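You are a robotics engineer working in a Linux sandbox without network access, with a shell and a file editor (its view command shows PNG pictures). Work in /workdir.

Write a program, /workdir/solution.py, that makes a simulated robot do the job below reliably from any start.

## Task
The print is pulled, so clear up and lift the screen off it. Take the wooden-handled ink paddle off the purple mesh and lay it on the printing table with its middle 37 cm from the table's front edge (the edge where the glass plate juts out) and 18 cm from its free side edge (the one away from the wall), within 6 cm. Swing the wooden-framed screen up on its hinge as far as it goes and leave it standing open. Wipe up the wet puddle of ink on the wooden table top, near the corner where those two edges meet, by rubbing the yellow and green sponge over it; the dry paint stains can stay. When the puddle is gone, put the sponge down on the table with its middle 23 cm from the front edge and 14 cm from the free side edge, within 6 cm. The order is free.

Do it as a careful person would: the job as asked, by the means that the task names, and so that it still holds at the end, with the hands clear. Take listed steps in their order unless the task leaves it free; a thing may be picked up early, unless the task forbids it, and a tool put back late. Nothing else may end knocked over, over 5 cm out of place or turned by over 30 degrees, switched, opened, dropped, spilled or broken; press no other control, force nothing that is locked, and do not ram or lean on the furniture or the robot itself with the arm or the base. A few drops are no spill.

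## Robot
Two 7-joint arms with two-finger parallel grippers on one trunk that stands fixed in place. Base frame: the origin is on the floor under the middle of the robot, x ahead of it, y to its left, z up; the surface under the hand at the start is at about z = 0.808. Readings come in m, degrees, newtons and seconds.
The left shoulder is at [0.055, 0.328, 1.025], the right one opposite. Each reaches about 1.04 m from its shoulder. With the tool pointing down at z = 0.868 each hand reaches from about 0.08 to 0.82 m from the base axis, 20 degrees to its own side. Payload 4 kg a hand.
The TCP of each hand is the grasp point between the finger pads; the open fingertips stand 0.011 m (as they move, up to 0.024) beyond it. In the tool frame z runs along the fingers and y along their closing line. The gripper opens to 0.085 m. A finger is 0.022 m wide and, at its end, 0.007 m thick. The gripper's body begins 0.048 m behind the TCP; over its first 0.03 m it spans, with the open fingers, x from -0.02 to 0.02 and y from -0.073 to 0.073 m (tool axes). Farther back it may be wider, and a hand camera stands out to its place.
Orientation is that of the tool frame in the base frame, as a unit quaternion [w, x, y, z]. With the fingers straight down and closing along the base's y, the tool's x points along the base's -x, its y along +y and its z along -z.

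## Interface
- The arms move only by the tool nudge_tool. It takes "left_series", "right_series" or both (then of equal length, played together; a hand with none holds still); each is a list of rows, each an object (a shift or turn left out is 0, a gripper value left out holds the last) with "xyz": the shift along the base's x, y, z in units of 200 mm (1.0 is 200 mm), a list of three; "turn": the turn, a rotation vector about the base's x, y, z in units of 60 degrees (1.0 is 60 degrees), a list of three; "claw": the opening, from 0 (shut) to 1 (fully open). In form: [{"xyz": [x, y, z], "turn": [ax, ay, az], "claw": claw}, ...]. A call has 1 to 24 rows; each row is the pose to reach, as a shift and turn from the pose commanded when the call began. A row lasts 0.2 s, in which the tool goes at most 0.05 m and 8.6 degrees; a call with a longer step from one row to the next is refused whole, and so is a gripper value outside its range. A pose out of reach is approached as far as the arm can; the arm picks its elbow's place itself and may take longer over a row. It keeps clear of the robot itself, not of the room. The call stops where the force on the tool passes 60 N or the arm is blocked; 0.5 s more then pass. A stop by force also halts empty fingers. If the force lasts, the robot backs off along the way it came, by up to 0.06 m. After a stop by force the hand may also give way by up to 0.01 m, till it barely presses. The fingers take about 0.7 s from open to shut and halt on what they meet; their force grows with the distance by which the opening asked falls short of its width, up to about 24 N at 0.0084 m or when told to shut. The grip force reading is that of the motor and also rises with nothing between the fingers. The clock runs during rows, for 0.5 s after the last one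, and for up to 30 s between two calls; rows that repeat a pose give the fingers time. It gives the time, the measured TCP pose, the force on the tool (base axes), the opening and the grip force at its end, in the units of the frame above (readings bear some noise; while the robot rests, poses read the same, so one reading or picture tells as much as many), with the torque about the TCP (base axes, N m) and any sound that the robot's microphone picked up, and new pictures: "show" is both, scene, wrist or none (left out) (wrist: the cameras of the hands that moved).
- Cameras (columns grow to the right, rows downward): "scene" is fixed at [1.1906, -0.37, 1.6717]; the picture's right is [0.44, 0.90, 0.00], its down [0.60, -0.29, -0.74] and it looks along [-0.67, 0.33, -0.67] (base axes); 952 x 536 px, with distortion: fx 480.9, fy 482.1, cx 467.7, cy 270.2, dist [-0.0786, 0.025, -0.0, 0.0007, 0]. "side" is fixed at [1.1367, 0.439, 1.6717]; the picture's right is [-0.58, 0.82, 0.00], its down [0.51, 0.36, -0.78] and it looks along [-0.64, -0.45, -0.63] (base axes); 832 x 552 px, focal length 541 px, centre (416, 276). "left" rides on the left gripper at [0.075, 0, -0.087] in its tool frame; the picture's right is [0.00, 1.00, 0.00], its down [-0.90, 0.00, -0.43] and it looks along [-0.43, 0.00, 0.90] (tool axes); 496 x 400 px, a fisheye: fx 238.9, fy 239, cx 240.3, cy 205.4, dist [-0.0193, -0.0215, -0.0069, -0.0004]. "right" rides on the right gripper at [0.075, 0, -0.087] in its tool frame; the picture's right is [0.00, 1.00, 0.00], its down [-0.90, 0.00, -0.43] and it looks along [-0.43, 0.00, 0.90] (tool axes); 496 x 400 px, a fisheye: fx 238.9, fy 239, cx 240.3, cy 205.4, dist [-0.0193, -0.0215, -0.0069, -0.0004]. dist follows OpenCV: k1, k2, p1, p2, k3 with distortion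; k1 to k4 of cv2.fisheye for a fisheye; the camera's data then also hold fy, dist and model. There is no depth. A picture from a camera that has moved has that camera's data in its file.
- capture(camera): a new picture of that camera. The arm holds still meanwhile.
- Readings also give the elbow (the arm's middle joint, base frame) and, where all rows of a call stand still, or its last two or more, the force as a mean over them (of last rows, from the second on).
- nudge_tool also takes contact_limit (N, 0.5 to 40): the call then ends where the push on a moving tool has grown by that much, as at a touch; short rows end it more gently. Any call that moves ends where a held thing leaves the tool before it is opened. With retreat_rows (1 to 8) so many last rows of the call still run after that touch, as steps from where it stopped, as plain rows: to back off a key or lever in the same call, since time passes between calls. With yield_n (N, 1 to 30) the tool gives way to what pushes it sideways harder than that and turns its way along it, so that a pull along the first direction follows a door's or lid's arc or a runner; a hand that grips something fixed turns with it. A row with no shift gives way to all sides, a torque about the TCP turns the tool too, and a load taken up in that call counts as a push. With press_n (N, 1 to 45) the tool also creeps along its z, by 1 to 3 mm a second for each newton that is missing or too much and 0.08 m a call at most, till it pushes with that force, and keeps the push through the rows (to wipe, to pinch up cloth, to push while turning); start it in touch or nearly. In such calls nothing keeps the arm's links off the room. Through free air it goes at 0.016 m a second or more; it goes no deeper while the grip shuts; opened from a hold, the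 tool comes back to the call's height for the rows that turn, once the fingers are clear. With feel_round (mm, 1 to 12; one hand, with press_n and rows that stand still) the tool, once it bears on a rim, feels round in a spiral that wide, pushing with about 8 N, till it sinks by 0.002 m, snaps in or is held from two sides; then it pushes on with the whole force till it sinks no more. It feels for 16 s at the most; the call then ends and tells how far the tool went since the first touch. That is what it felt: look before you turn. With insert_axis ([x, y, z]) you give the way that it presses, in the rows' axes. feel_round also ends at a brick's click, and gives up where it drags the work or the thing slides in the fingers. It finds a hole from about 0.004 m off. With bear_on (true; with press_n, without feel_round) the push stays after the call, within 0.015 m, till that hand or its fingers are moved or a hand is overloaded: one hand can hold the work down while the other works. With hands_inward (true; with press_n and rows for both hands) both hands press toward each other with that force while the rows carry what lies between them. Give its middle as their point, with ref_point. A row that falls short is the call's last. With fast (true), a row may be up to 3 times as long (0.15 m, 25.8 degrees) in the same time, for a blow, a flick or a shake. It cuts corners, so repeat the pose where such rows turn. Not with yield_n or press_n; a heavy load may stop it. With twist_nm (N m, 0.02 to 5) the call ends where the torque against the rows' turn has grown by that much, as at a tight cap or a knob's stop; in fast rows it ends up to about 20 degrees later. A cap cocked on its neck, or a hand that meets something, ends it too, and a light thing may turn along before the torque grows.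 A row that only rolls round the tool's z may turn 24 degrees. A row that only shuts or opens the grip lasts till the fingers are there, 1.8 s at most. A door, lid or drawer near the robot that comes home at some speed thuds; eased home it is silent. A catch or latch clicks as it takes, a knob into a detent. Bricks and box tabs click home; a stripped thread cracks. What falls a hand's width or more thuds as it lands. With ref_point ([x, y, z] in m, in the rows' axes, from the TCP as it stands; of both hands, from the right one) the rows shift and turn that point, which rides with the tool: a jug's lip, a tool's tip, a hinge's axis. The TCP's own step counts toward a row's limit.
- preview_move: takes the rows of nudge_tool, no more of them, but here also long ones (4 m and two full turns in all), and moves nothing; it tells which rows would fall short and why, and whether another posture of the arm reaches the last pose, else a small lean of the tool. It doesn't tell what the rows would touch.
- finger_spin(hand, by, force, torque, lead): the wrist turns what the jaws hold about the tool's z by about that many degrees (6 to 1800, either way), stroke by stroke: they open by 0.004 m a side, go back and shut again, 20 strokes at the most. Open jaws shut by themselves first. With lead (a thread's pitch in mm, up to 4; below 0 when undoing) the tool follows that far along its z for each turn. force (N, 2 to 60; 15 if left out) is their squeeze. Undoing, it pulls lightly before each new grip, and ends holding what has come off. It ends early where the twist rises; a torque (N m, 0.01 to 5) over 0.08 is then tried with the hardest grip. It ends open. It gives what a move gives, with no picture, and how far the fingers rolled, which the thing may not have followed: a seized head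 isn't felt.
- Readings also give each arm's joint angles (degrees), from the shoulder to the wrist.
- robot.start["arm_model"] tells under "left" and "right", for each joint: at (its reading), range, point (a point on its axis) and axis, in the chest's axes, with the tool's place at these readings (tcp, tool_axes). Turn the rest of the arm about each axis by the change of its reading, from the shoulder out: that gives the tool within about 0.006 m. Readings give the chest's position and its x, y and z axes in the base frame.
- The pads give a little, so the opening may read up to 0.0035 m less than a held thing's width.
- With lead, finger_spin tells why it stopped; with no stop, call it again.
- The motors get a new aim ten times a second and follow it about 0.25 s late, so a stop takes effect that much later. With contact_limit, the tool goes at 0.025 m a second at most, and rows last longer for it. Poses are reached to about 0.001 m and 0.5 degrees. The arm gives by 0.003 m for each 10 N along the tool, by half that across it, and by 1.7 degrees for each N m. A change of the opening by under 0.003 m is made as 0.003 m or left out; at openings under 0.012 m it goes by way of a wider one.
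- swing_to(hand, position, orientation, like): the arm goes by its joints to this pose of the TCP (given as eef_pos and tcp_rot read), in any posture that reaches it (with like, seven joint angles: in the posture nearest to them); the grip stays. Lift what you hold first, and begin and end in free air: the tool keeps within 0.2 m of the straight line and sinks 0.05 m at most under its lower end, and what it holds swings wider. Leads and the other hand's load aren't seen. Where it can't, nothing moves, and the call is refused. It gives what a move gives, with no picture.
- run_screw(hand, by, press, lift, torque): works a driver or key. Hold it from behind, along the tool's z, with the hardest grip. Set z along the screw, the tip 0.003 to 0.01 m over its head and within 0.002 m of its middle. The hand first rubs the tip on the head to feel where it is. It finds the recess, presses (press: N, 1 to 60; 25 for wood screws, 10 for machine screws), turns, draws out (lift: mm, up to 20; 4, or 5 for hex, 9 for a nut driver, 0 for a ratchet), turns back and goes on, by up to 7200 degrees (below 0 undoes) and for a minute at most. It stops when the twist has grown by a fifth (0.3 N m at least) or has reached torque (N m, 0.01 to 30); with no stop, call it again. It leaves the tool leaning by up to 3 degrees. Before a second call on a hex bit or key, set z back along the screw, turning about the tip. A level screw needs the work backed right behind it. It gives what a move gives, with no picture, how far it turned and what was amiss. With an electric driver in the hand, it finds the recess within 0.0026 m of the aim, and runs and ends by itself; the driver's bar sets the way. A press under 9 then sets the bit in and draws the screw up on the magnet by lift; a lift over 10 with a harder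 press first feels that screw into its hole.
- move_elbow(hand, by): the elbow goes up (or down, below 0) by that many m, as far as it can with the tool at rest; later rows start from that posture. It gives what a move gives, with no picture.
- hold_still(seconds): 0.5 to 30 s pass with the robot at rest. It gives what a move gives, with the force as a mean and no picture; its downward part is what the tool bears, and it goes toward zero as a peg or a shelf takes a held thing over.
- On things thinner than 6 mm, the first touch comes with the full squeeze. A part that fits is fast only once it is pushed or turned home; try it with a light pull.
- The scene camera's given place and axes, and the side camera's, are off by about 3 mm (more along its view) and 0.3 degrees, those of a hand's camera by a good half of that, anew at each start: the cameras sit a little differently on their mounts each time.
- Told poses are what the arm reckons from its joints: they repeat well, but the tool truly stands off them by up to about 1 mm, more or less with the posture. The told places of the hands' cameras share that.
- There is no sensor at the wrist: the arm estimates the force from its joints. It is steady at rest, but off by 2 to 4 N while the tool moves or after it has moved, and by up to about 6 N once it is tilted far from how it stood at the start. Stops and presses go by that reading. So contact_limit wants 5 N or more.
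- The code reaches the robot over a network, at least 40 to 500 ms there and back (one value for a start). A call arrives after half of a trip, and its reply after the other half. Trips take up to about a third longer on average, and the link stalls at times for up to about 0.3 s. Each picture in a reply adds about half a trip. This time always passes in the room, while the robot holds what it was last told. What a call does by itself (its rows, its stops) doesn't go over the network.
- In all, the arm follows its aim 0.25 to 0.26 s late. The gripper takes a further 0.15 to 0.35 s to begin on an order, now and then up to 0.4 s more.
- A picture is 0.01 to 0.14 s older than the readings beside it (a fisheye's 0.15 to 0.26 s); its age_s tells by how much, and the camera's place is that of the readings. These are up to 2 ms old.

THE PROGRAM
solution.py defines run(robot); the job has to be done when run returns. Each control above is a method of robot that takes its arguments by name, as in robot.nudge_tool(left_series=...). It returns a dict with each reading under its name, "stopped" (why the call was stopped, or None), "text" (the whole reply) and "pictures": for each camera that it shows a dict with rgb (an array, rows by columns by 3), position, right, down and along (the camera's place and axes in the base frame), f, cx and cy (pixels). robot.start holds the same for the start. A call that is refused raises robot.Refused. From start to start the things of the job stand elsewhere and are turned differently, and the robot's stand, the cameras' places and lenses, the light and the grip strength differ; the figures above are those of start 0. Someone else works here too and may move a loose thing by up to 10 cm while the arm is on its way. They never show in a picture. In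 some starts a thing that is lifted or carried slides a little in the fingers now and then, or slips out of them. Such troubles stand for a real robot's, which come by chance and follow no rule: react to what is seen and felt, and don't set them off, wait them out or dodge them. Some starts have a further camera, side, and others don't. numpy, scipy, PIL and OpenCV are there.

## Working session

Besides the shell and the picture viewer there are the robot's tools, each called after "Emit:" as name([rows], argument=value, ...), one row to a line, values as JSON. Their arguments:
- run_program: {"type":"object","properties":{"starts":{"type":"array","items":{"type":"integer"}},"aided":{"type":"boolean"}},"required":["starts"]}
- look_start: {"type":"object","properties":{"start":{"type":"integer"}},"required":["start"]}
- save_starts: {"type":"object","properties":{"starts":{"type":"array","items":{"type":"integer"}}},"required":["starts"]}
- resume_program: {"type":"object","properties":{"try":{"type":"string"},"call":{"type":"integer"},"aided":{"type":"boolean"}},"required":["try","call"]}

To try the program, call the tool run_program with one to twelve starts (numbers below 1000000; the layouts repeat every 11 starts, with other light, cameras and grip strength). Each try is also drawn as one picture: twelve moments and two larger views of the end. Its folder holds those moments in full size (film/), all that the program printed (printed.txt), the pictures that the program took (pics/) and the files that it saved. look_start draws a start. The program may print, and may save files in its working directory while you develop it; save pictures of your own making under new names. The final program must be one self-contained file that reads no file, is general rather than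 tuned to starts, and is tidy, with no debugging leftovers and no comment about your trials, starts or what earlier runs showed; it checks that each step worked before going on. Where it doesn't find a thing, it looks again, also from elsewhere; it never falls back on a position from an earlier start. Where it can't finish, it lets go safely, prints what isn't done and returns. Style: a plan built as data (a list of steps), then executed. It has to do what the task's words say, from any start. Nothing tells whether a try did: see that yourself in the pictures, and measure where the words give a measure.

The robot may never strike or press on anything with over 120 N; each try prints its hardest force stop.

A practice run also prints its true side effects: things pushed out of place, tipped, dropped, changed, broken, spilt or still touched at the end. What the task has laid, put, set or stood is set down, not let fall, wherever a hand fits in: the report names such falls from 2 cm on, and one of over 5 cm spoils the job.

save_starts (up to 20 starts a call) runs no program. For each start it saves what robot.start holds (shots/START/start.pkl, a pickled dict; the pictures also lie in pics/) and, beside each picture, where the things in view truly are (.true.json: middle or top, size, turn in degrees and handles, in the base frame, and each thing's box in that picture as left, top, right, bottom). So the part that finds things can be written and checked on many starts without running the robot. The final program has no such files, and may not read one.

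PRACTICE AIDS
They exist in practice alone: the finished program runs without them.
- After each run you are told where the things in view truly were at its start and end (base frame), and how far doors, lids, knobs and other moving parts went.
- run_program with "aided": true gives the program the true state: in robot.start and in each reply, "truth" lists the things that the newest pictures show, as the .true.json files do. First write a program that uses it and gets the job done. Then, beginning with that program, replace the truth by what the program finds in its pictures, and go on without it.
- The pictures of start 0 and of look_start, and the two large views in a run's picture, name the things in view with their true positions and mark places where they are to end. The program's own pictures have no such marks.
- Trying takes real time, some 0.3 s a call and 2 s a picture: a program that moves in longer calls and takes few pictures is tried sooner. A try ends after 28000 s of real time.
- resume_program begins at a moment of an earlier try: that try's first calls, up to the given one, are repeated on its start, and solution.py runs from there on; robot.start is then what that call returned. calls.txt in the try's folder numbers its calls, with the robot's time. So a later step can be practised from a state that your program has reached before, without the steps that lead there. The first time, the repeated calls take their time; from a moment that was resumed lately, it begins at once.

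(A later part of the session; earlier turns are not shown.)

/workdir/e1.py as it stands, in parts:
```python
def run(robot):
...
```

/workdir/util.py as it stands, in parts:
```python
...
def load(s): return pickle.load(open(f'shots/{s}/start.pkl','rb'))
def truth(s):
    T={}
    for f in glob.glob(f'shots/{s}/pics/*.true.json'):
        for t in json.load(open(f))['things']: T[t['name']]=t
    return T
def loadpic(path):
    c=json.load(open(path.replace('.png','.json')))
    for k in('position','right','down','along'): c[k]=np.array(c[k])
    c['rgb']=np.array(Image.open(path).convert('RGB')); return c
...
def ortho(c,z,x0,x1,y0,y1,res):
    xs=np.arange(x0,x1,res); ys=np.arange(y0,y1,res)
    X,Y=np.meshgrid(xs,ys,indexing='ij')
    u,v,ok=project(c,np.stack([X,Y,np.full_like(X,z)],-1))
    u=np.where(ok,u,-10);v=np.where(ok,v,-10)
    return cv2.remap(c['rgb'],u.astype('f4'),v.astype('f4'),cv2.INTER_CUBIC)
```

View /workdir/o.png

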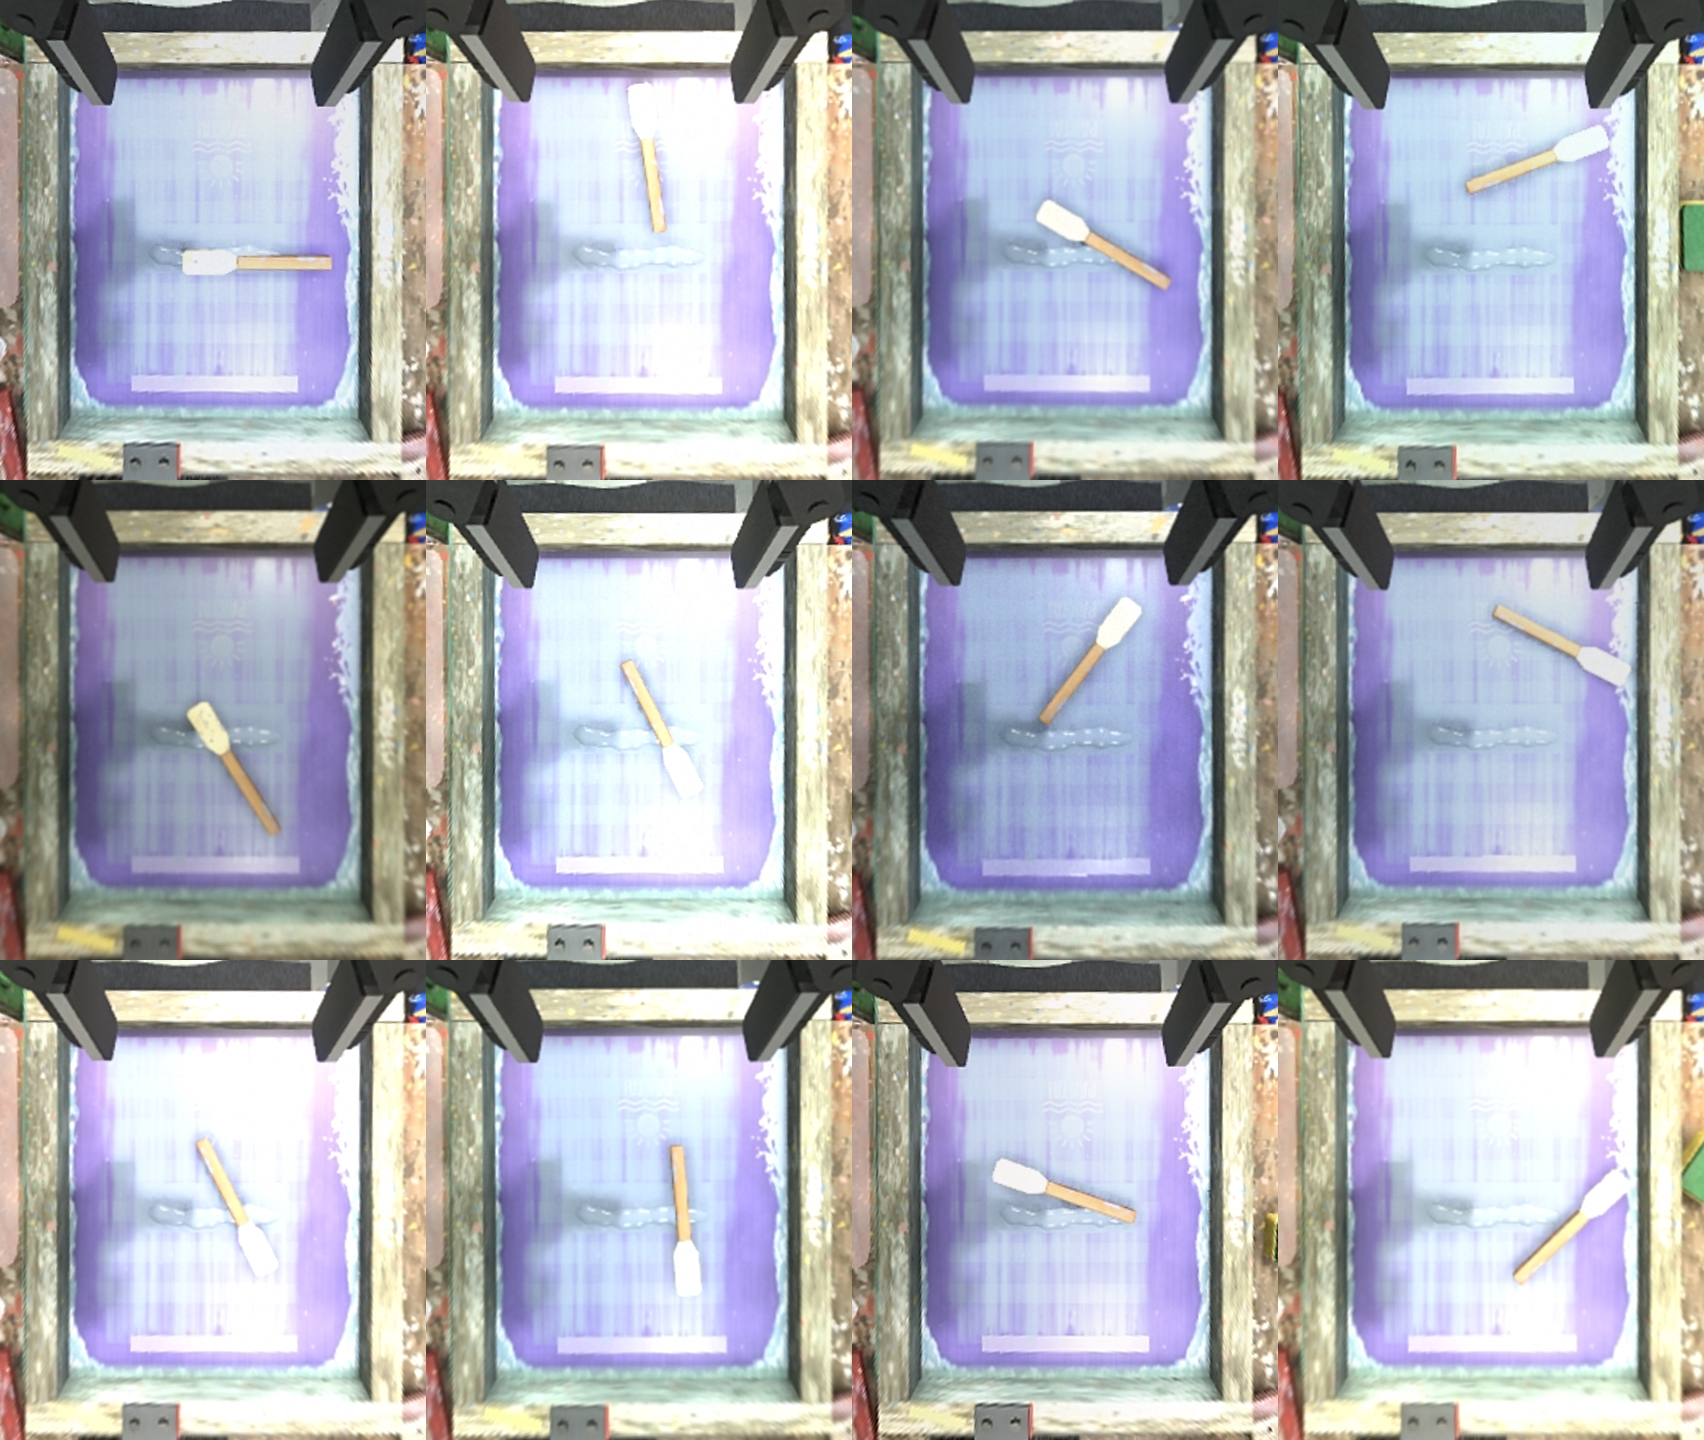

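```bash
cd /workdir && ls && cat util.py && cat lib_exp.py && cat kin.py && cat mont.py && ls runs && nproc
```

```text
e1.py
kin.py
lib_exp.py
m_a.png
m_b.png
mont.py
o.png
o2.png
pics
runs
shots
show_truth.py
solution.py
start0
util.py
import numpy as np, cv2, pickle, json, glob
from PIL import Image
def load(s): return pickle.load(open(f'shots/{s}/start.pkl','rb'))
def truth(s):
    T={}
    for f in glob.glob(f'shots/{s}/pics/*.true.json'):
        for t in json.load(open(f))['things']: T[t['name']]=t
    return T
def loadpic(path):
    c=json.load(open(path.replace('.png','.json')))
    for k in('position','right','down','along'): c[k]=np.array(c[k])
    c['rgb']=np.array(Image.open(path).convert('RGB')); return c
def project(c,P):
    d=np.asarray(P,float)-c['position']
    X,Y,Z=d@c['right'],d@c['down'],d@c['along']
    m=c.get('model'); k=c.get('dist')
    if m=='fisheye':
        r=np.hypot(X,Y)+1e-12; t=np.arctan2(r,Z)
        td=t*(1+k[0]*t**2+k[1]*t**4+k[2]*t**6+k[3]*t**8)
        x,y=X/r*td,Y/r*td; ok=t<1.2
    else:
        ok=Z>0.05; Z=np.where(ok,Z,1); x,y=X/Z,Y/Z
        if k is not None:
            r2=x*x+y*y; ok=ok&(r2<2.0); q=1+k[0]*r2+k[1]*r2**2+k[4]*r2**3
            x,y=x*q+2*k[2]*x*y+k[3]*(r2+2*x*x), y*q+k[2]*(r2+2*y*y)+2*k[3]*x*y
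    return c['f']*x+c['cx'],c.get('fy',c['f'])*y+c['cy'],ok
def ortho(c,z,x0,x1,y0,y1,res):
    xs=np.arange(x0,x1,res); ys=np.arange(y0,y1,res)
    X,Y=np.meshgrid(xs,ys,indexing='ij')
    u,v,ok=project(c,np.stack([X,Y,np.full_like(X,z)],-1))
    u=np.where(ok,u,-10);v=np.where(ok,v,-10)
    return cv2.remap(c['rgb'],u.astype('f4'),v.astype('f4'),cv2.INTER_CUBIC)
import numpy as np, cv2, json
from scipy.spatial.transform import Rotation as Rot
DOWN=Rot.from_matrix([[-1,0,0],[0,1,0],[0,0,-1]])
def RY(d): return Rot.from_euler('y',d,degrees=True)
def RZ(d): return Rot.from_euler('z',d,degrees=True)
def RX(d): return Rot.from_euler('x',d,degrees=True)
class R:
    def __init__(s,robot):
        s.cmd={}; s.r=robot; s.last=robot.start; s.T={}; s.upd(robot.start)
    def upd(s,d):
        if 'left_eef_pos' in d: s.last=d
        tr=d.get('truth')
        if tr:
            if isinstance(tr,dict): tr=tr.get('things',[])
            for t in tr: s.T[t['name']]=t
        return d
    def pose(s,h):
        q=s.last[h+'_tcp_rot']; return np.array(s.last[h+'_eef_pos']),Rot.from_quat([q[1],q[2],q[3],q[0]])
    def rows(s,h,poses,claw=None,step=0.04,ang=7.5):
        p0,r0=s.cmd.get(h) or s.pose(h); out=[]; pp,rp=p0,r0
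        for p,r in poses:
            p=np.array(p,float); dv=(r*rp.inv()).as_rotvec()
            n=max(1,int(np.ceil(max(np.linalg.norm(p-pp)/step,np.degrees(np.linalg.norm(dv))/ang))))
            for i in range(1,n+1): out.append((pp+(p-pp)*i/n,Rot.from_rotvec(dv*i/n)*rp))
            pp,rp=p,r
        return out
    def fmt(s,base,pts,claw):
        rows=[]
        for p,r in pts:
            row={'xyz':list(map(float,(p-base[0])/0.2)),'turn':list(map(float,(r*base[1].inv()).as_rotvec(degrees=True)/60))}
            if claw is not None: row['claw']=claw
            rows.append(row)
        return rows
    def go(s,h,poses,claw=None,step=0.04,ang=7.5,base=None,**kw):
        pts=s.rows(h,poses,claw,step,ang); base=s.cmd.get(h) or s.pose(h)
        while pts:
            c,pts=pts[:20],pts[20:]
            d=s.upd(s.r.nudge_tool(**{h+'_series':s.fmt(base,c,claw)},**kw)); base=c[-1]
            s.cmd[h]=base
            if 'press_n' in kw: s.cmd[h]=None
            if d['stopped']: print('STOP',d['stopped']); s.cmd[h]=None; break
        p,r=s.pose(h)
        print(h,'at',p,'err %.4f %.1f'%(np.linalg.norm(p-poses[-1][0]),np.degrees((r*poses[-1][1].inv()).magnitude())),'F',d[h+'_wrist_force'],'T',d[h+'_torque'],'w',d[h+'_grip_width'],d[h+'_finger_force'],d[h+'_joint angles'],d.get('sound',''))
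        return d
    def claw(s,h,c,n=1,**kw):
        d=s.upd(s.r.nudge_tool(**{h+'_series':[{'claw':c}]*n},**kw))
        print(h,'claw',c,'w',d[h+'_grip_width'],d[h+'_finger_force'],'F',d[h+'_wrist_force'],d[h+'_eef_pos']); return d
    def cap(s,c):
        return s.upd(s.r.capture(camera=c))
UP=Rot.from_matrix([[1,0,0],[0,-1,0],[0,0,-1]])
def ori(yaw,tilt=0): return RZ(yaw)*RY(-tilt)*UP
def quat(r):
    q=r.as_quat(); return [float(q[3]),float(q[0]),float(q[1]),float(q[2])]
def swing(b,h,p,r,like):
    d=b.upd(b.r.swing_to(hand=h,position=list(map(float,p)),orientation=quat(r),like=like))
    b.cmd[h]=(np.array(p,float),r)
    print('swing',h,d['stopped'],d['clock'],d[h+'_eef_pos'],d[h+'_joint angles'],d[h+'_wrist_force'])
import numpy as np
from scipy.spatial.transform import Rotation as Rot
from scipy.optimize import least_squares
def fk(m,q,chest=np.array([0,0,1.0248])):
    R=np.eye(3); t=np.zeros(3); pts=[]
    for a,p,ax,qq in zip(m['at'],m['point'],m['axis'],q):
        p=np.array(p); pts.append(R@p+t+chest)
        r=Rot.from_rotvec(np.radians(qq-a)*np.array(ax)/np.linalg.norm(ax)).as_matrix()
        t=R@(p-r@p)+t; R=R@r
    return R@np.array(m['tcp'])+t+chest, R@np.array(m['tool_axes']).T, np.array(pts)
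import sys,glob
from PIL import Image, ImageDraw
out=sys.argv[1]; cols=int(sys.argv[2]); sc=float(sys.argv[3]); fs=sys.argv[4:]
ims=[Image.open(f).convert('RGB') for f in fs]
w=int(max(i.size[0] for i in ims)*sc);h=int(max(i.size[1] for i in ims)*sc)
W=Image.new('RGB',(w*cols,h*((len(ims)+cols-1)//cols)))
for k,(i,f) in enumerate(zip(ims,fs)):
    i=i.resize((int(i.size[0]*sc),int(i.size[1]*sc)),Image.LANCZOS); ImageDraw.Draw(i).text((2,2),f[-28:],fill=(255,255,0))
    W.paste(i,((k%cols)*w,(k//cols)*h))
W.save(out)
002_start0
003_start0
005_start0
006_start0
007_start3
008_start1
008_start10
009_start0
009_start12
009_start17
009_start2
009_start21
009_start23
009_start27
009_start29
009_start3
009_start37
009_start8
009_start9
2
```

```bash
cd /workdir && cat e1.py; ls e*.py; cat shots/0/pics/*scene*.true.json | head -80; ls shots/0 shots/0/pics
```

```text
def run(robot):
    b=R(robot)
    sc=b.T['printing screen']; piv=np.array(sc['pivot']); F=piv[0]-0.615; S=piv[1]+0.62
    swing(b,'left',(F+0.05,S-0.17,1.08),ori(0,25),[10,15,0,90,0,50,0])
    swing(b,'right',(F+0.10,piv[1],1.12),ori(0,25),[5,15,0,80,0,55,0])
    b.cap('left'); b.cap('right')
    pd=b.T['ink paddle']; c=np.array(pd['centre']); yaw=pd['yaw']; g=c-0.02*RZ(yaw).apply([1,0,0])
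    yaw=(yaw+90)%180-90; r=ori(yaw,25)
    b.go('right',[(g+(0,0,0.015)-0.10*r.apply([0,0,1]),r)],claw=0.6,show='wrist')
    b.go('right',[((F+0.11,S-0.48,1.0),ori(90,45))],claw=1,show='wrist')
    print(json.dumps(b.T['ink paddle']),json.dumps(b.T['sponge']))
e1.py
{"time_s": 0.0, "things": [{"name": "ink paddle", "centre": [0.729, -0.237, 0.816], "size": [0.22, 0.036, 0.012], "yaw": -90.0, "tilt": 0, "foot_top_z": [0.81, 0.822], "box": [367, 409, 476, 466]}, {"name": "left side of the printing table", "top": [0.66, 0.14, 0.8], "size": [0.32, 0.4], "yaw": -90.0}, {"name": "printing screen", "centre": [0.719, -0.303, 0.825], "handles": [[0.421, -0.2, 0.829], [0.45, -0.065, 0.829]], "moves": "turns", "axis": [0.0, 1.0, 0.0], "pivot": [1.045, -0.3, 0.832], "now": -0.0, "shut_open": [0.0, 68.0], "box": [228, 287, 599, 553]}, {"name": "sponge", "centre": [0.699, 0.207, 0.816], "corners": [[0.749, 0.228, 0.803], [0.699, 0.261, 0.817], [0.649, 0.186, 0.829], [0.699, 0.153, 0.803]], "top_z": 0.832, "box": [578, 328, 623, 363]}, {"name": "black shirt panel", "centre": [0.604, -0.356, 0.805], "corners": [[0.869, -0.528, 0.805], [0.869, -0.191, 0.805], [0.34, -0.156, 0.805], [0.336, -0.554, 0.805]], "top_z": 0.805, "own_corners": [[0.34, -0.156, 0.805], [0.336, -0.554, 0.805], [0.869, -0.528, 0.805], [0.869, -0.191, 0.805]], "lies_open": 1.0, "box": [234, 297, 401, 513]}]}shots/0:
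pics
start.pkl

shots/0/pics:
000_left.json
000_left.png
000_left.true.json
000_right.json
000_right.png
000_right.true.json
000_scene.json
000_scene.png
000_scene.true.json
000_side.json
000_side.png
000_side.true.json
```

View /workdir/start0/pics/000_scene.png

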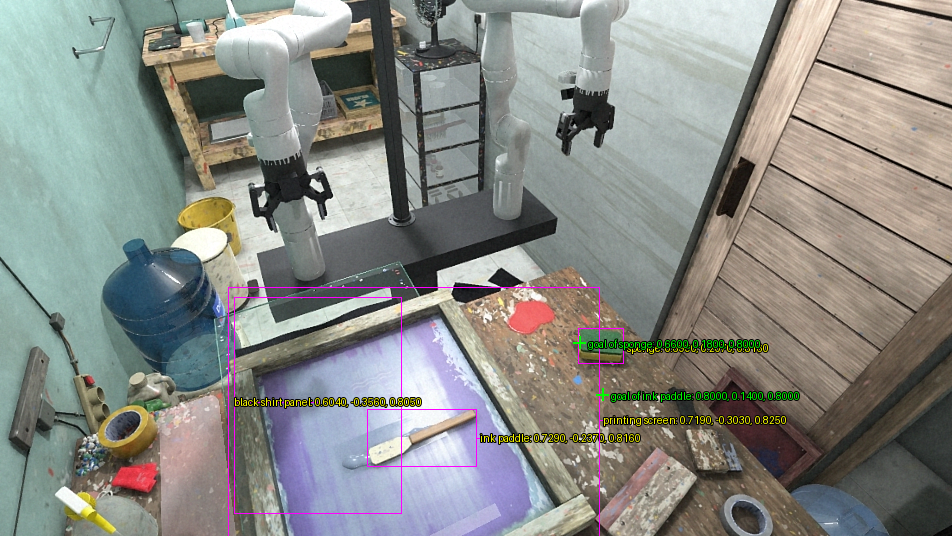

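```bash
cd /workdir && cat > o1.py <<'E'
from util import *
ims=[]
for s in range(12):
    d=load(s); T=truth(s)
    piv=T['printing screen']['pivot']; 
    c=d['pictures']['scene']
    o=ortho(c,0.81,0.3,1.2,-0.7,0.55,0.003)
    cv2.putText(o,str(s),(5,20),0,0.7,(255,255,0),2)
    ims.append(o)
    print(s,piv,list(d['pictures']),np.round(c['position'],3),c['rgb'].shape,T['ink paddle']['centre'],T['ink paddle']['yaw'],T['sponge']['centre'])
W=np.vstack([np.hstack(ims[i:i+4]) for i in range(0,12,4)])
Image.fromarray(W).save('o.png')
E
python o1.py; ls runs/009_start0/pics
```

```text
0 [1.045, -0.3, 0.832] ['scene', 'right', 'left', 'side'] [ 1.191 -0.37   1.672] (536, 952, 3) [0.729, -0.237, 0.816] -90.0 [0.699, 0.207, 0.816]
1 [1.095, -0.25, 0.832] ['scene', 'right', 'left', 'side'] [1.421 0.11  1.539] (536, 952, 3) [0.756, -0.22, 0.816] 27.0 [0.877, 0.121, 0.816]
2 [1.095, -0.25, 0.832] ['scene', 'right', 'left', 'side'] [0.88  0.589 1.751] (536, 952, 3) [0.625, -0.234, 0.816] -172.0 [0.727, 0.207, 0.816]
3 [1.145, -0.25, 0.832] ['scene', 'right', 'left', 'side'] [1.155 0.276 1.822] (536, 952, 3) [0.807, -0.195, 0.816] -121.0 [0.759, 0.14, 0.816]
4 [1.095, -0.25, 0.832] ['scene', 'right', 'left', 'side'] [ 1.169 -0.324  1.741] (536, 952, 3) [0.79, -0.136, 0.816] 134.0 [0.7, 0.066, 0.816]
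5 [1.095, -0.2, 0.832] ['scene', 'right', 'left', 'side'] [ 1.128 -0.109  1.861] (536, 952, 3) [0.777, -0.14, 0.816] 5.0 [0.849, 0.184, 0.816]
6 [1.145, -0.2, 0.832] ['scene', 'right', 'left', 'side'] [0.8   0.735 1.697] (536, 952, 3) [0.709, -0.167, 0.816] 143.0 [0.846, 0.309, 0.816]
7 [1.095, -0.25, 0.832] ['scene', 'right', 'left', 'side'] [ 1.279 -0.278  1.69 ] (536, 952, 3) [0.736, -0.251, 0.816] -109.0 [0.807, 0.103, 0.816]
8 [1.045, -0.25, 0.832] ['scene', 'right', 'left', 'side'] [0.938 0.702 1.557] (536, 952, 3) [0.579, -0.181, 0.816] 111.0 [0.687, 0.058, 0.816]
9 [1.145, -0.2, 0.832] ['scene', 'right', 'left', 'side'] [1.41  0.382 1.564] (536, 952, 3) [0.868, -0.17, 0.816] -147.0 [0.871, 0.338, 0.816]
10 [1.145, -0.25, 0.832] ['scene', 'right', 'left', 'side'] [ 1.309 -0.341  1.663] (536, 952, 3) [0.682, -0.149, 0.816] 63.0 [0.948, 0.19, 0.816]
11 [1.045, -0.3, 0.832] ['scene', 'right', 'left', 'side'] [0.833 0.582 1.762] (536, 952, 3) [0.729, -0.237, 0.816] -90.0 [0.699, 0.207, 0.816]
000_left.json
000_left.png
000_right.json
000_right.png
000_scene.json
000_scene.png
000_side.json
000_side.png
005_left.json
005_left.png
006_right.json
006_right.png
007_right.json
007_right.png
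009_right.json
009_right.png
011_right.json
011_right.png
```

View /workdir/o.png

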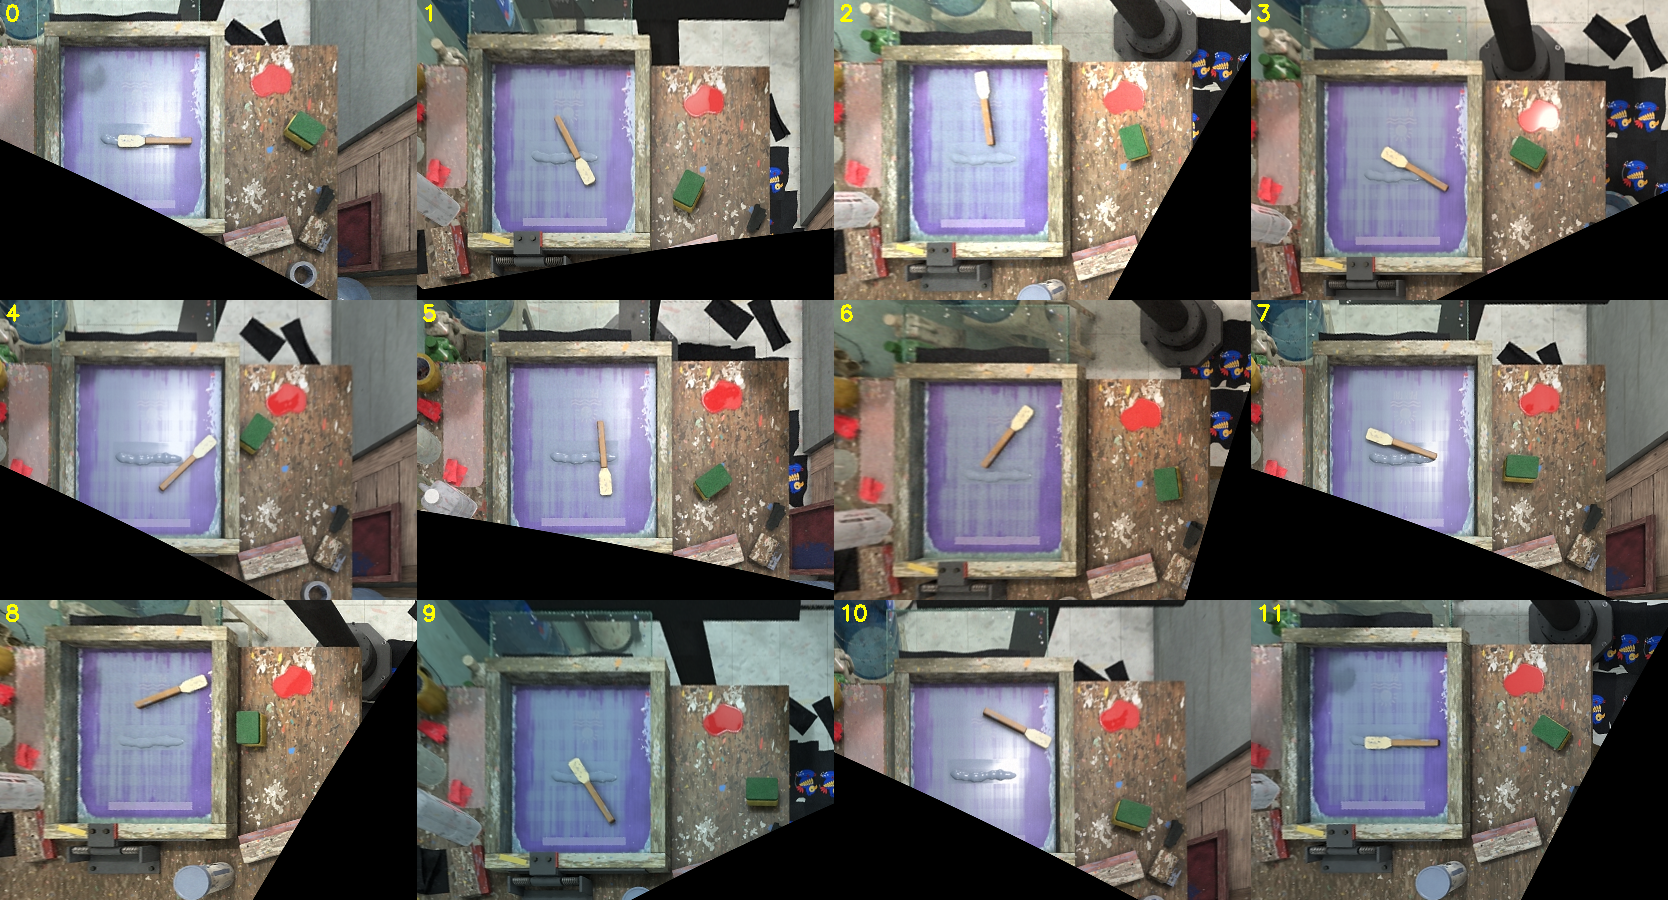

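```bash
cd /workdir && cat > o2.py <<'E'
from util import *
ims=[]
for s in [0,2,3,8,9,12]:
    d=load(s)
    for c in [d['pictures']['right'],d['pictures']['left'],loadpic(f'runs/009_start{s}/pics/006_right.png'),loadpic(f'runs/009_start{s}/pics/005_left.png')]:
        o=ortho(c,0.81,0.3,1.1,-0.65,0.55,0.003)
        cv2.putText(o,str(s),(5,20),0,0.7,(255,255,0),2)
        ims.append(o)
W=np.vstack([np.hstack(ims[i:i+4]) for i in range(0,len(ims),4)])
Image.fromarray(W).save('o.png')
E
python o2.py
```

```text
(no output)
```

View /workdir/o.png

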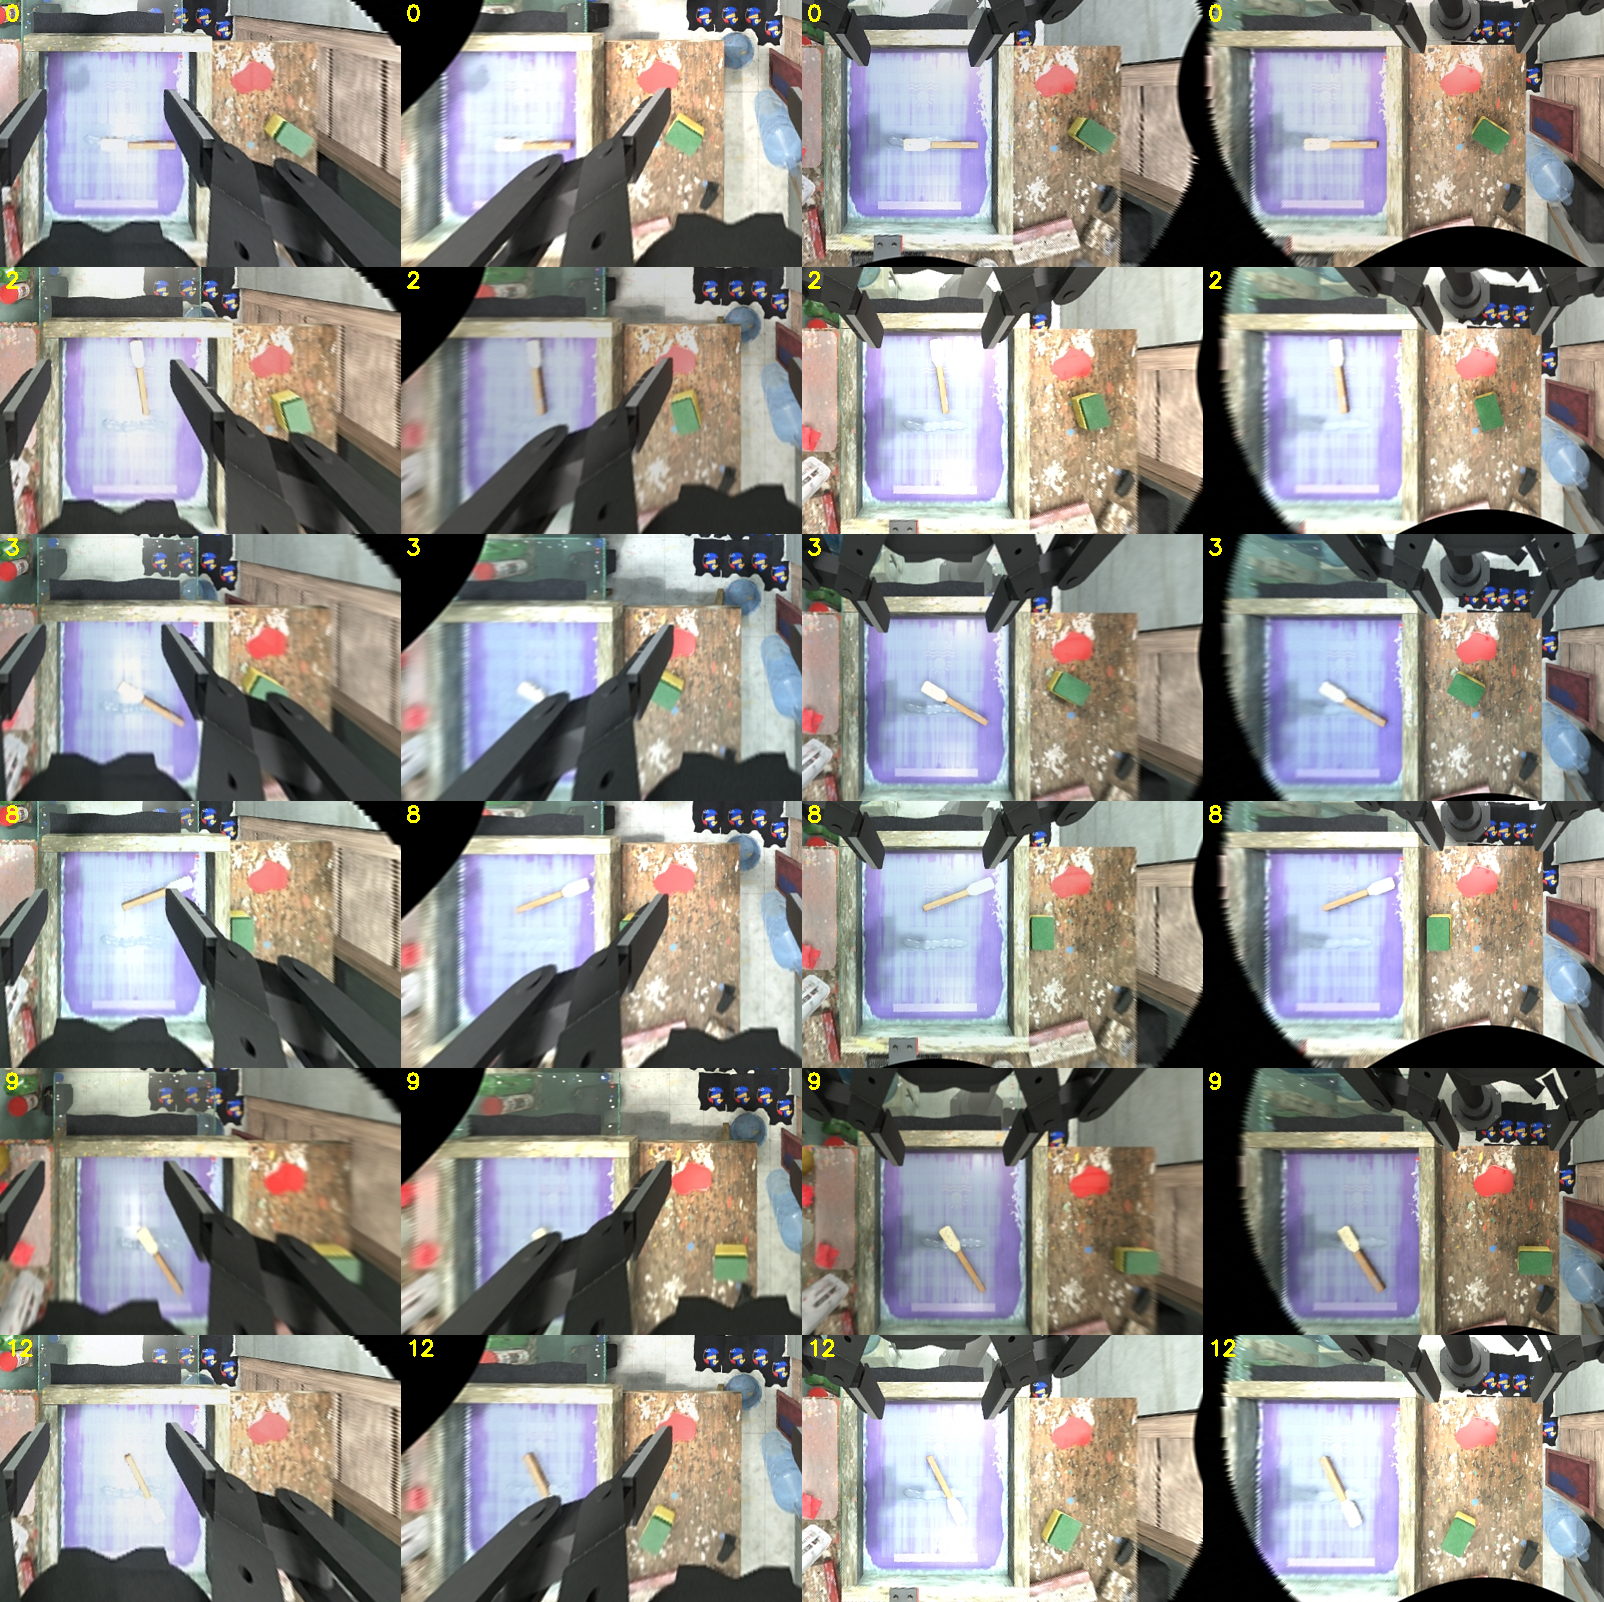

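```bash
cd /workdir && ls runs/003_start0/pics runs/003_start0/film | head -60; python mont.py m_a.png 4 0.8 runs/009_start*/pics/009_right.png
```

```text
runs/003_start0/film:
00_0s.png
01_11s.png
02_22s.png
03_32s.png
04_38s.png
05_49s.png
06_60s.png
07_67s.png
08_74s.png
09_86s.png
10_98s.png
11_100s.png

runs/003_start0/pics:
000_left.json
000_left.png
000_right.json
000_right.png
000_scene.json
000_scene.png
000_side.json
000_side.png
001_right.json
001_right.png
002_right.json
002_right.png
004_right.json
004_right.png
006_right.json
006_right.png
008_right.json
008_right.png
009_right.json
009_right.png
013_right.json
013_right.png
014_right.json
014_right.png
022_scene.json
022_scene.png
026_scene.json
026_scene.png
032_scene.json
032_scene.png
036_scene.json
036_scene.png
043_scene.json
043_scene.png
047_scene.json
047_scene.png
055_scene.json
055_scene.png
059_scene.json
059_scene.png
```

View /workdir/m_a.png

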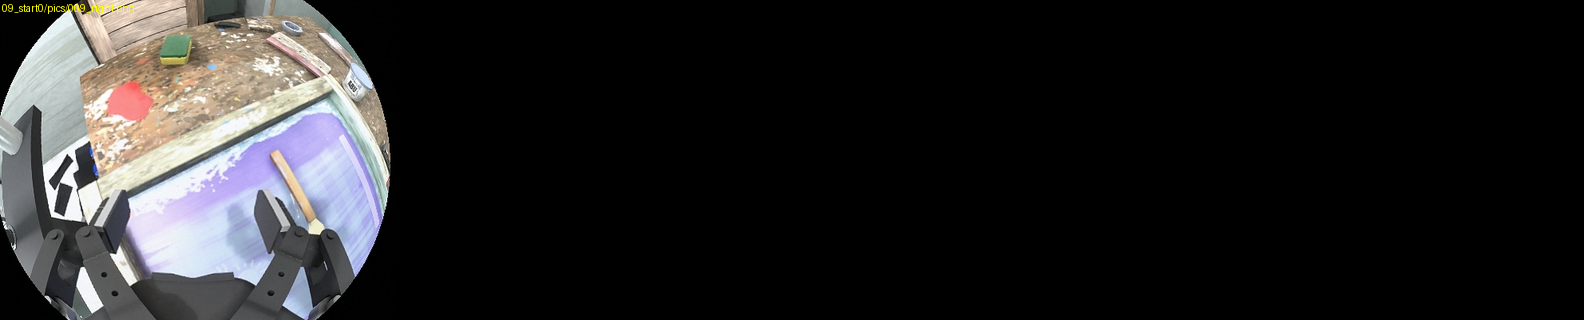

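```bash
cd /workdir && for d in runs/009_start*; do echo $d $(ls $d/pics/*_right.png | xargs -n1 basename); done; python - <<'E'
import glob,subprocess,json
fs=[]
for d in sorted(glob.glob('runs/009_start*')):
    f=sorted(glob.glob(d+'/pics/*_right.png')); fs.append(f[2])
subprocess.run(['python','mont.py','m_a.png','4','0.8']+fs)
E
python mont.py m_b.png 3 1 runs/003_start0/pics/00[4689]_right.png runs/003_start0/pics/01[34]_right.png
```

```text
runs/009_start0 000_right.png 006_right.png 007_right.png 009_right.png 011_right.png
runs/009_start12 000_right.png 006_right.png 007_right.png 008_right.png
runs/009_start17 000_right.png 006_right.png 007_right.png 008_right.png
runs/009_start2 000_right.png 006_right.png 007_right.png 008_right.png
runs/009_start21 000_right.png 006_right.png 007_right.png 008_right.png
runs/009_start23 000_right.png 006_right.png 007_right.png 008_right.png
runs/009_start27 000_right.png 006_right.png 007_right.png 008_right.png
runs/009_start29 000_right.png 006_right.png 007_right.png 008_right.png
runs/009_start3 000_right.png 006_right.png 007_right.png 008_right.png
runs/009_start37 000_right.png 006_right.png 007_right.png 008_right.png
runs/009_start8 000_right.png 006_right.png 007_right.png 008_right.png 010_right.png
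runs/009_start9 000_right.png 006_right.png 007_right.png 008_right.png
```

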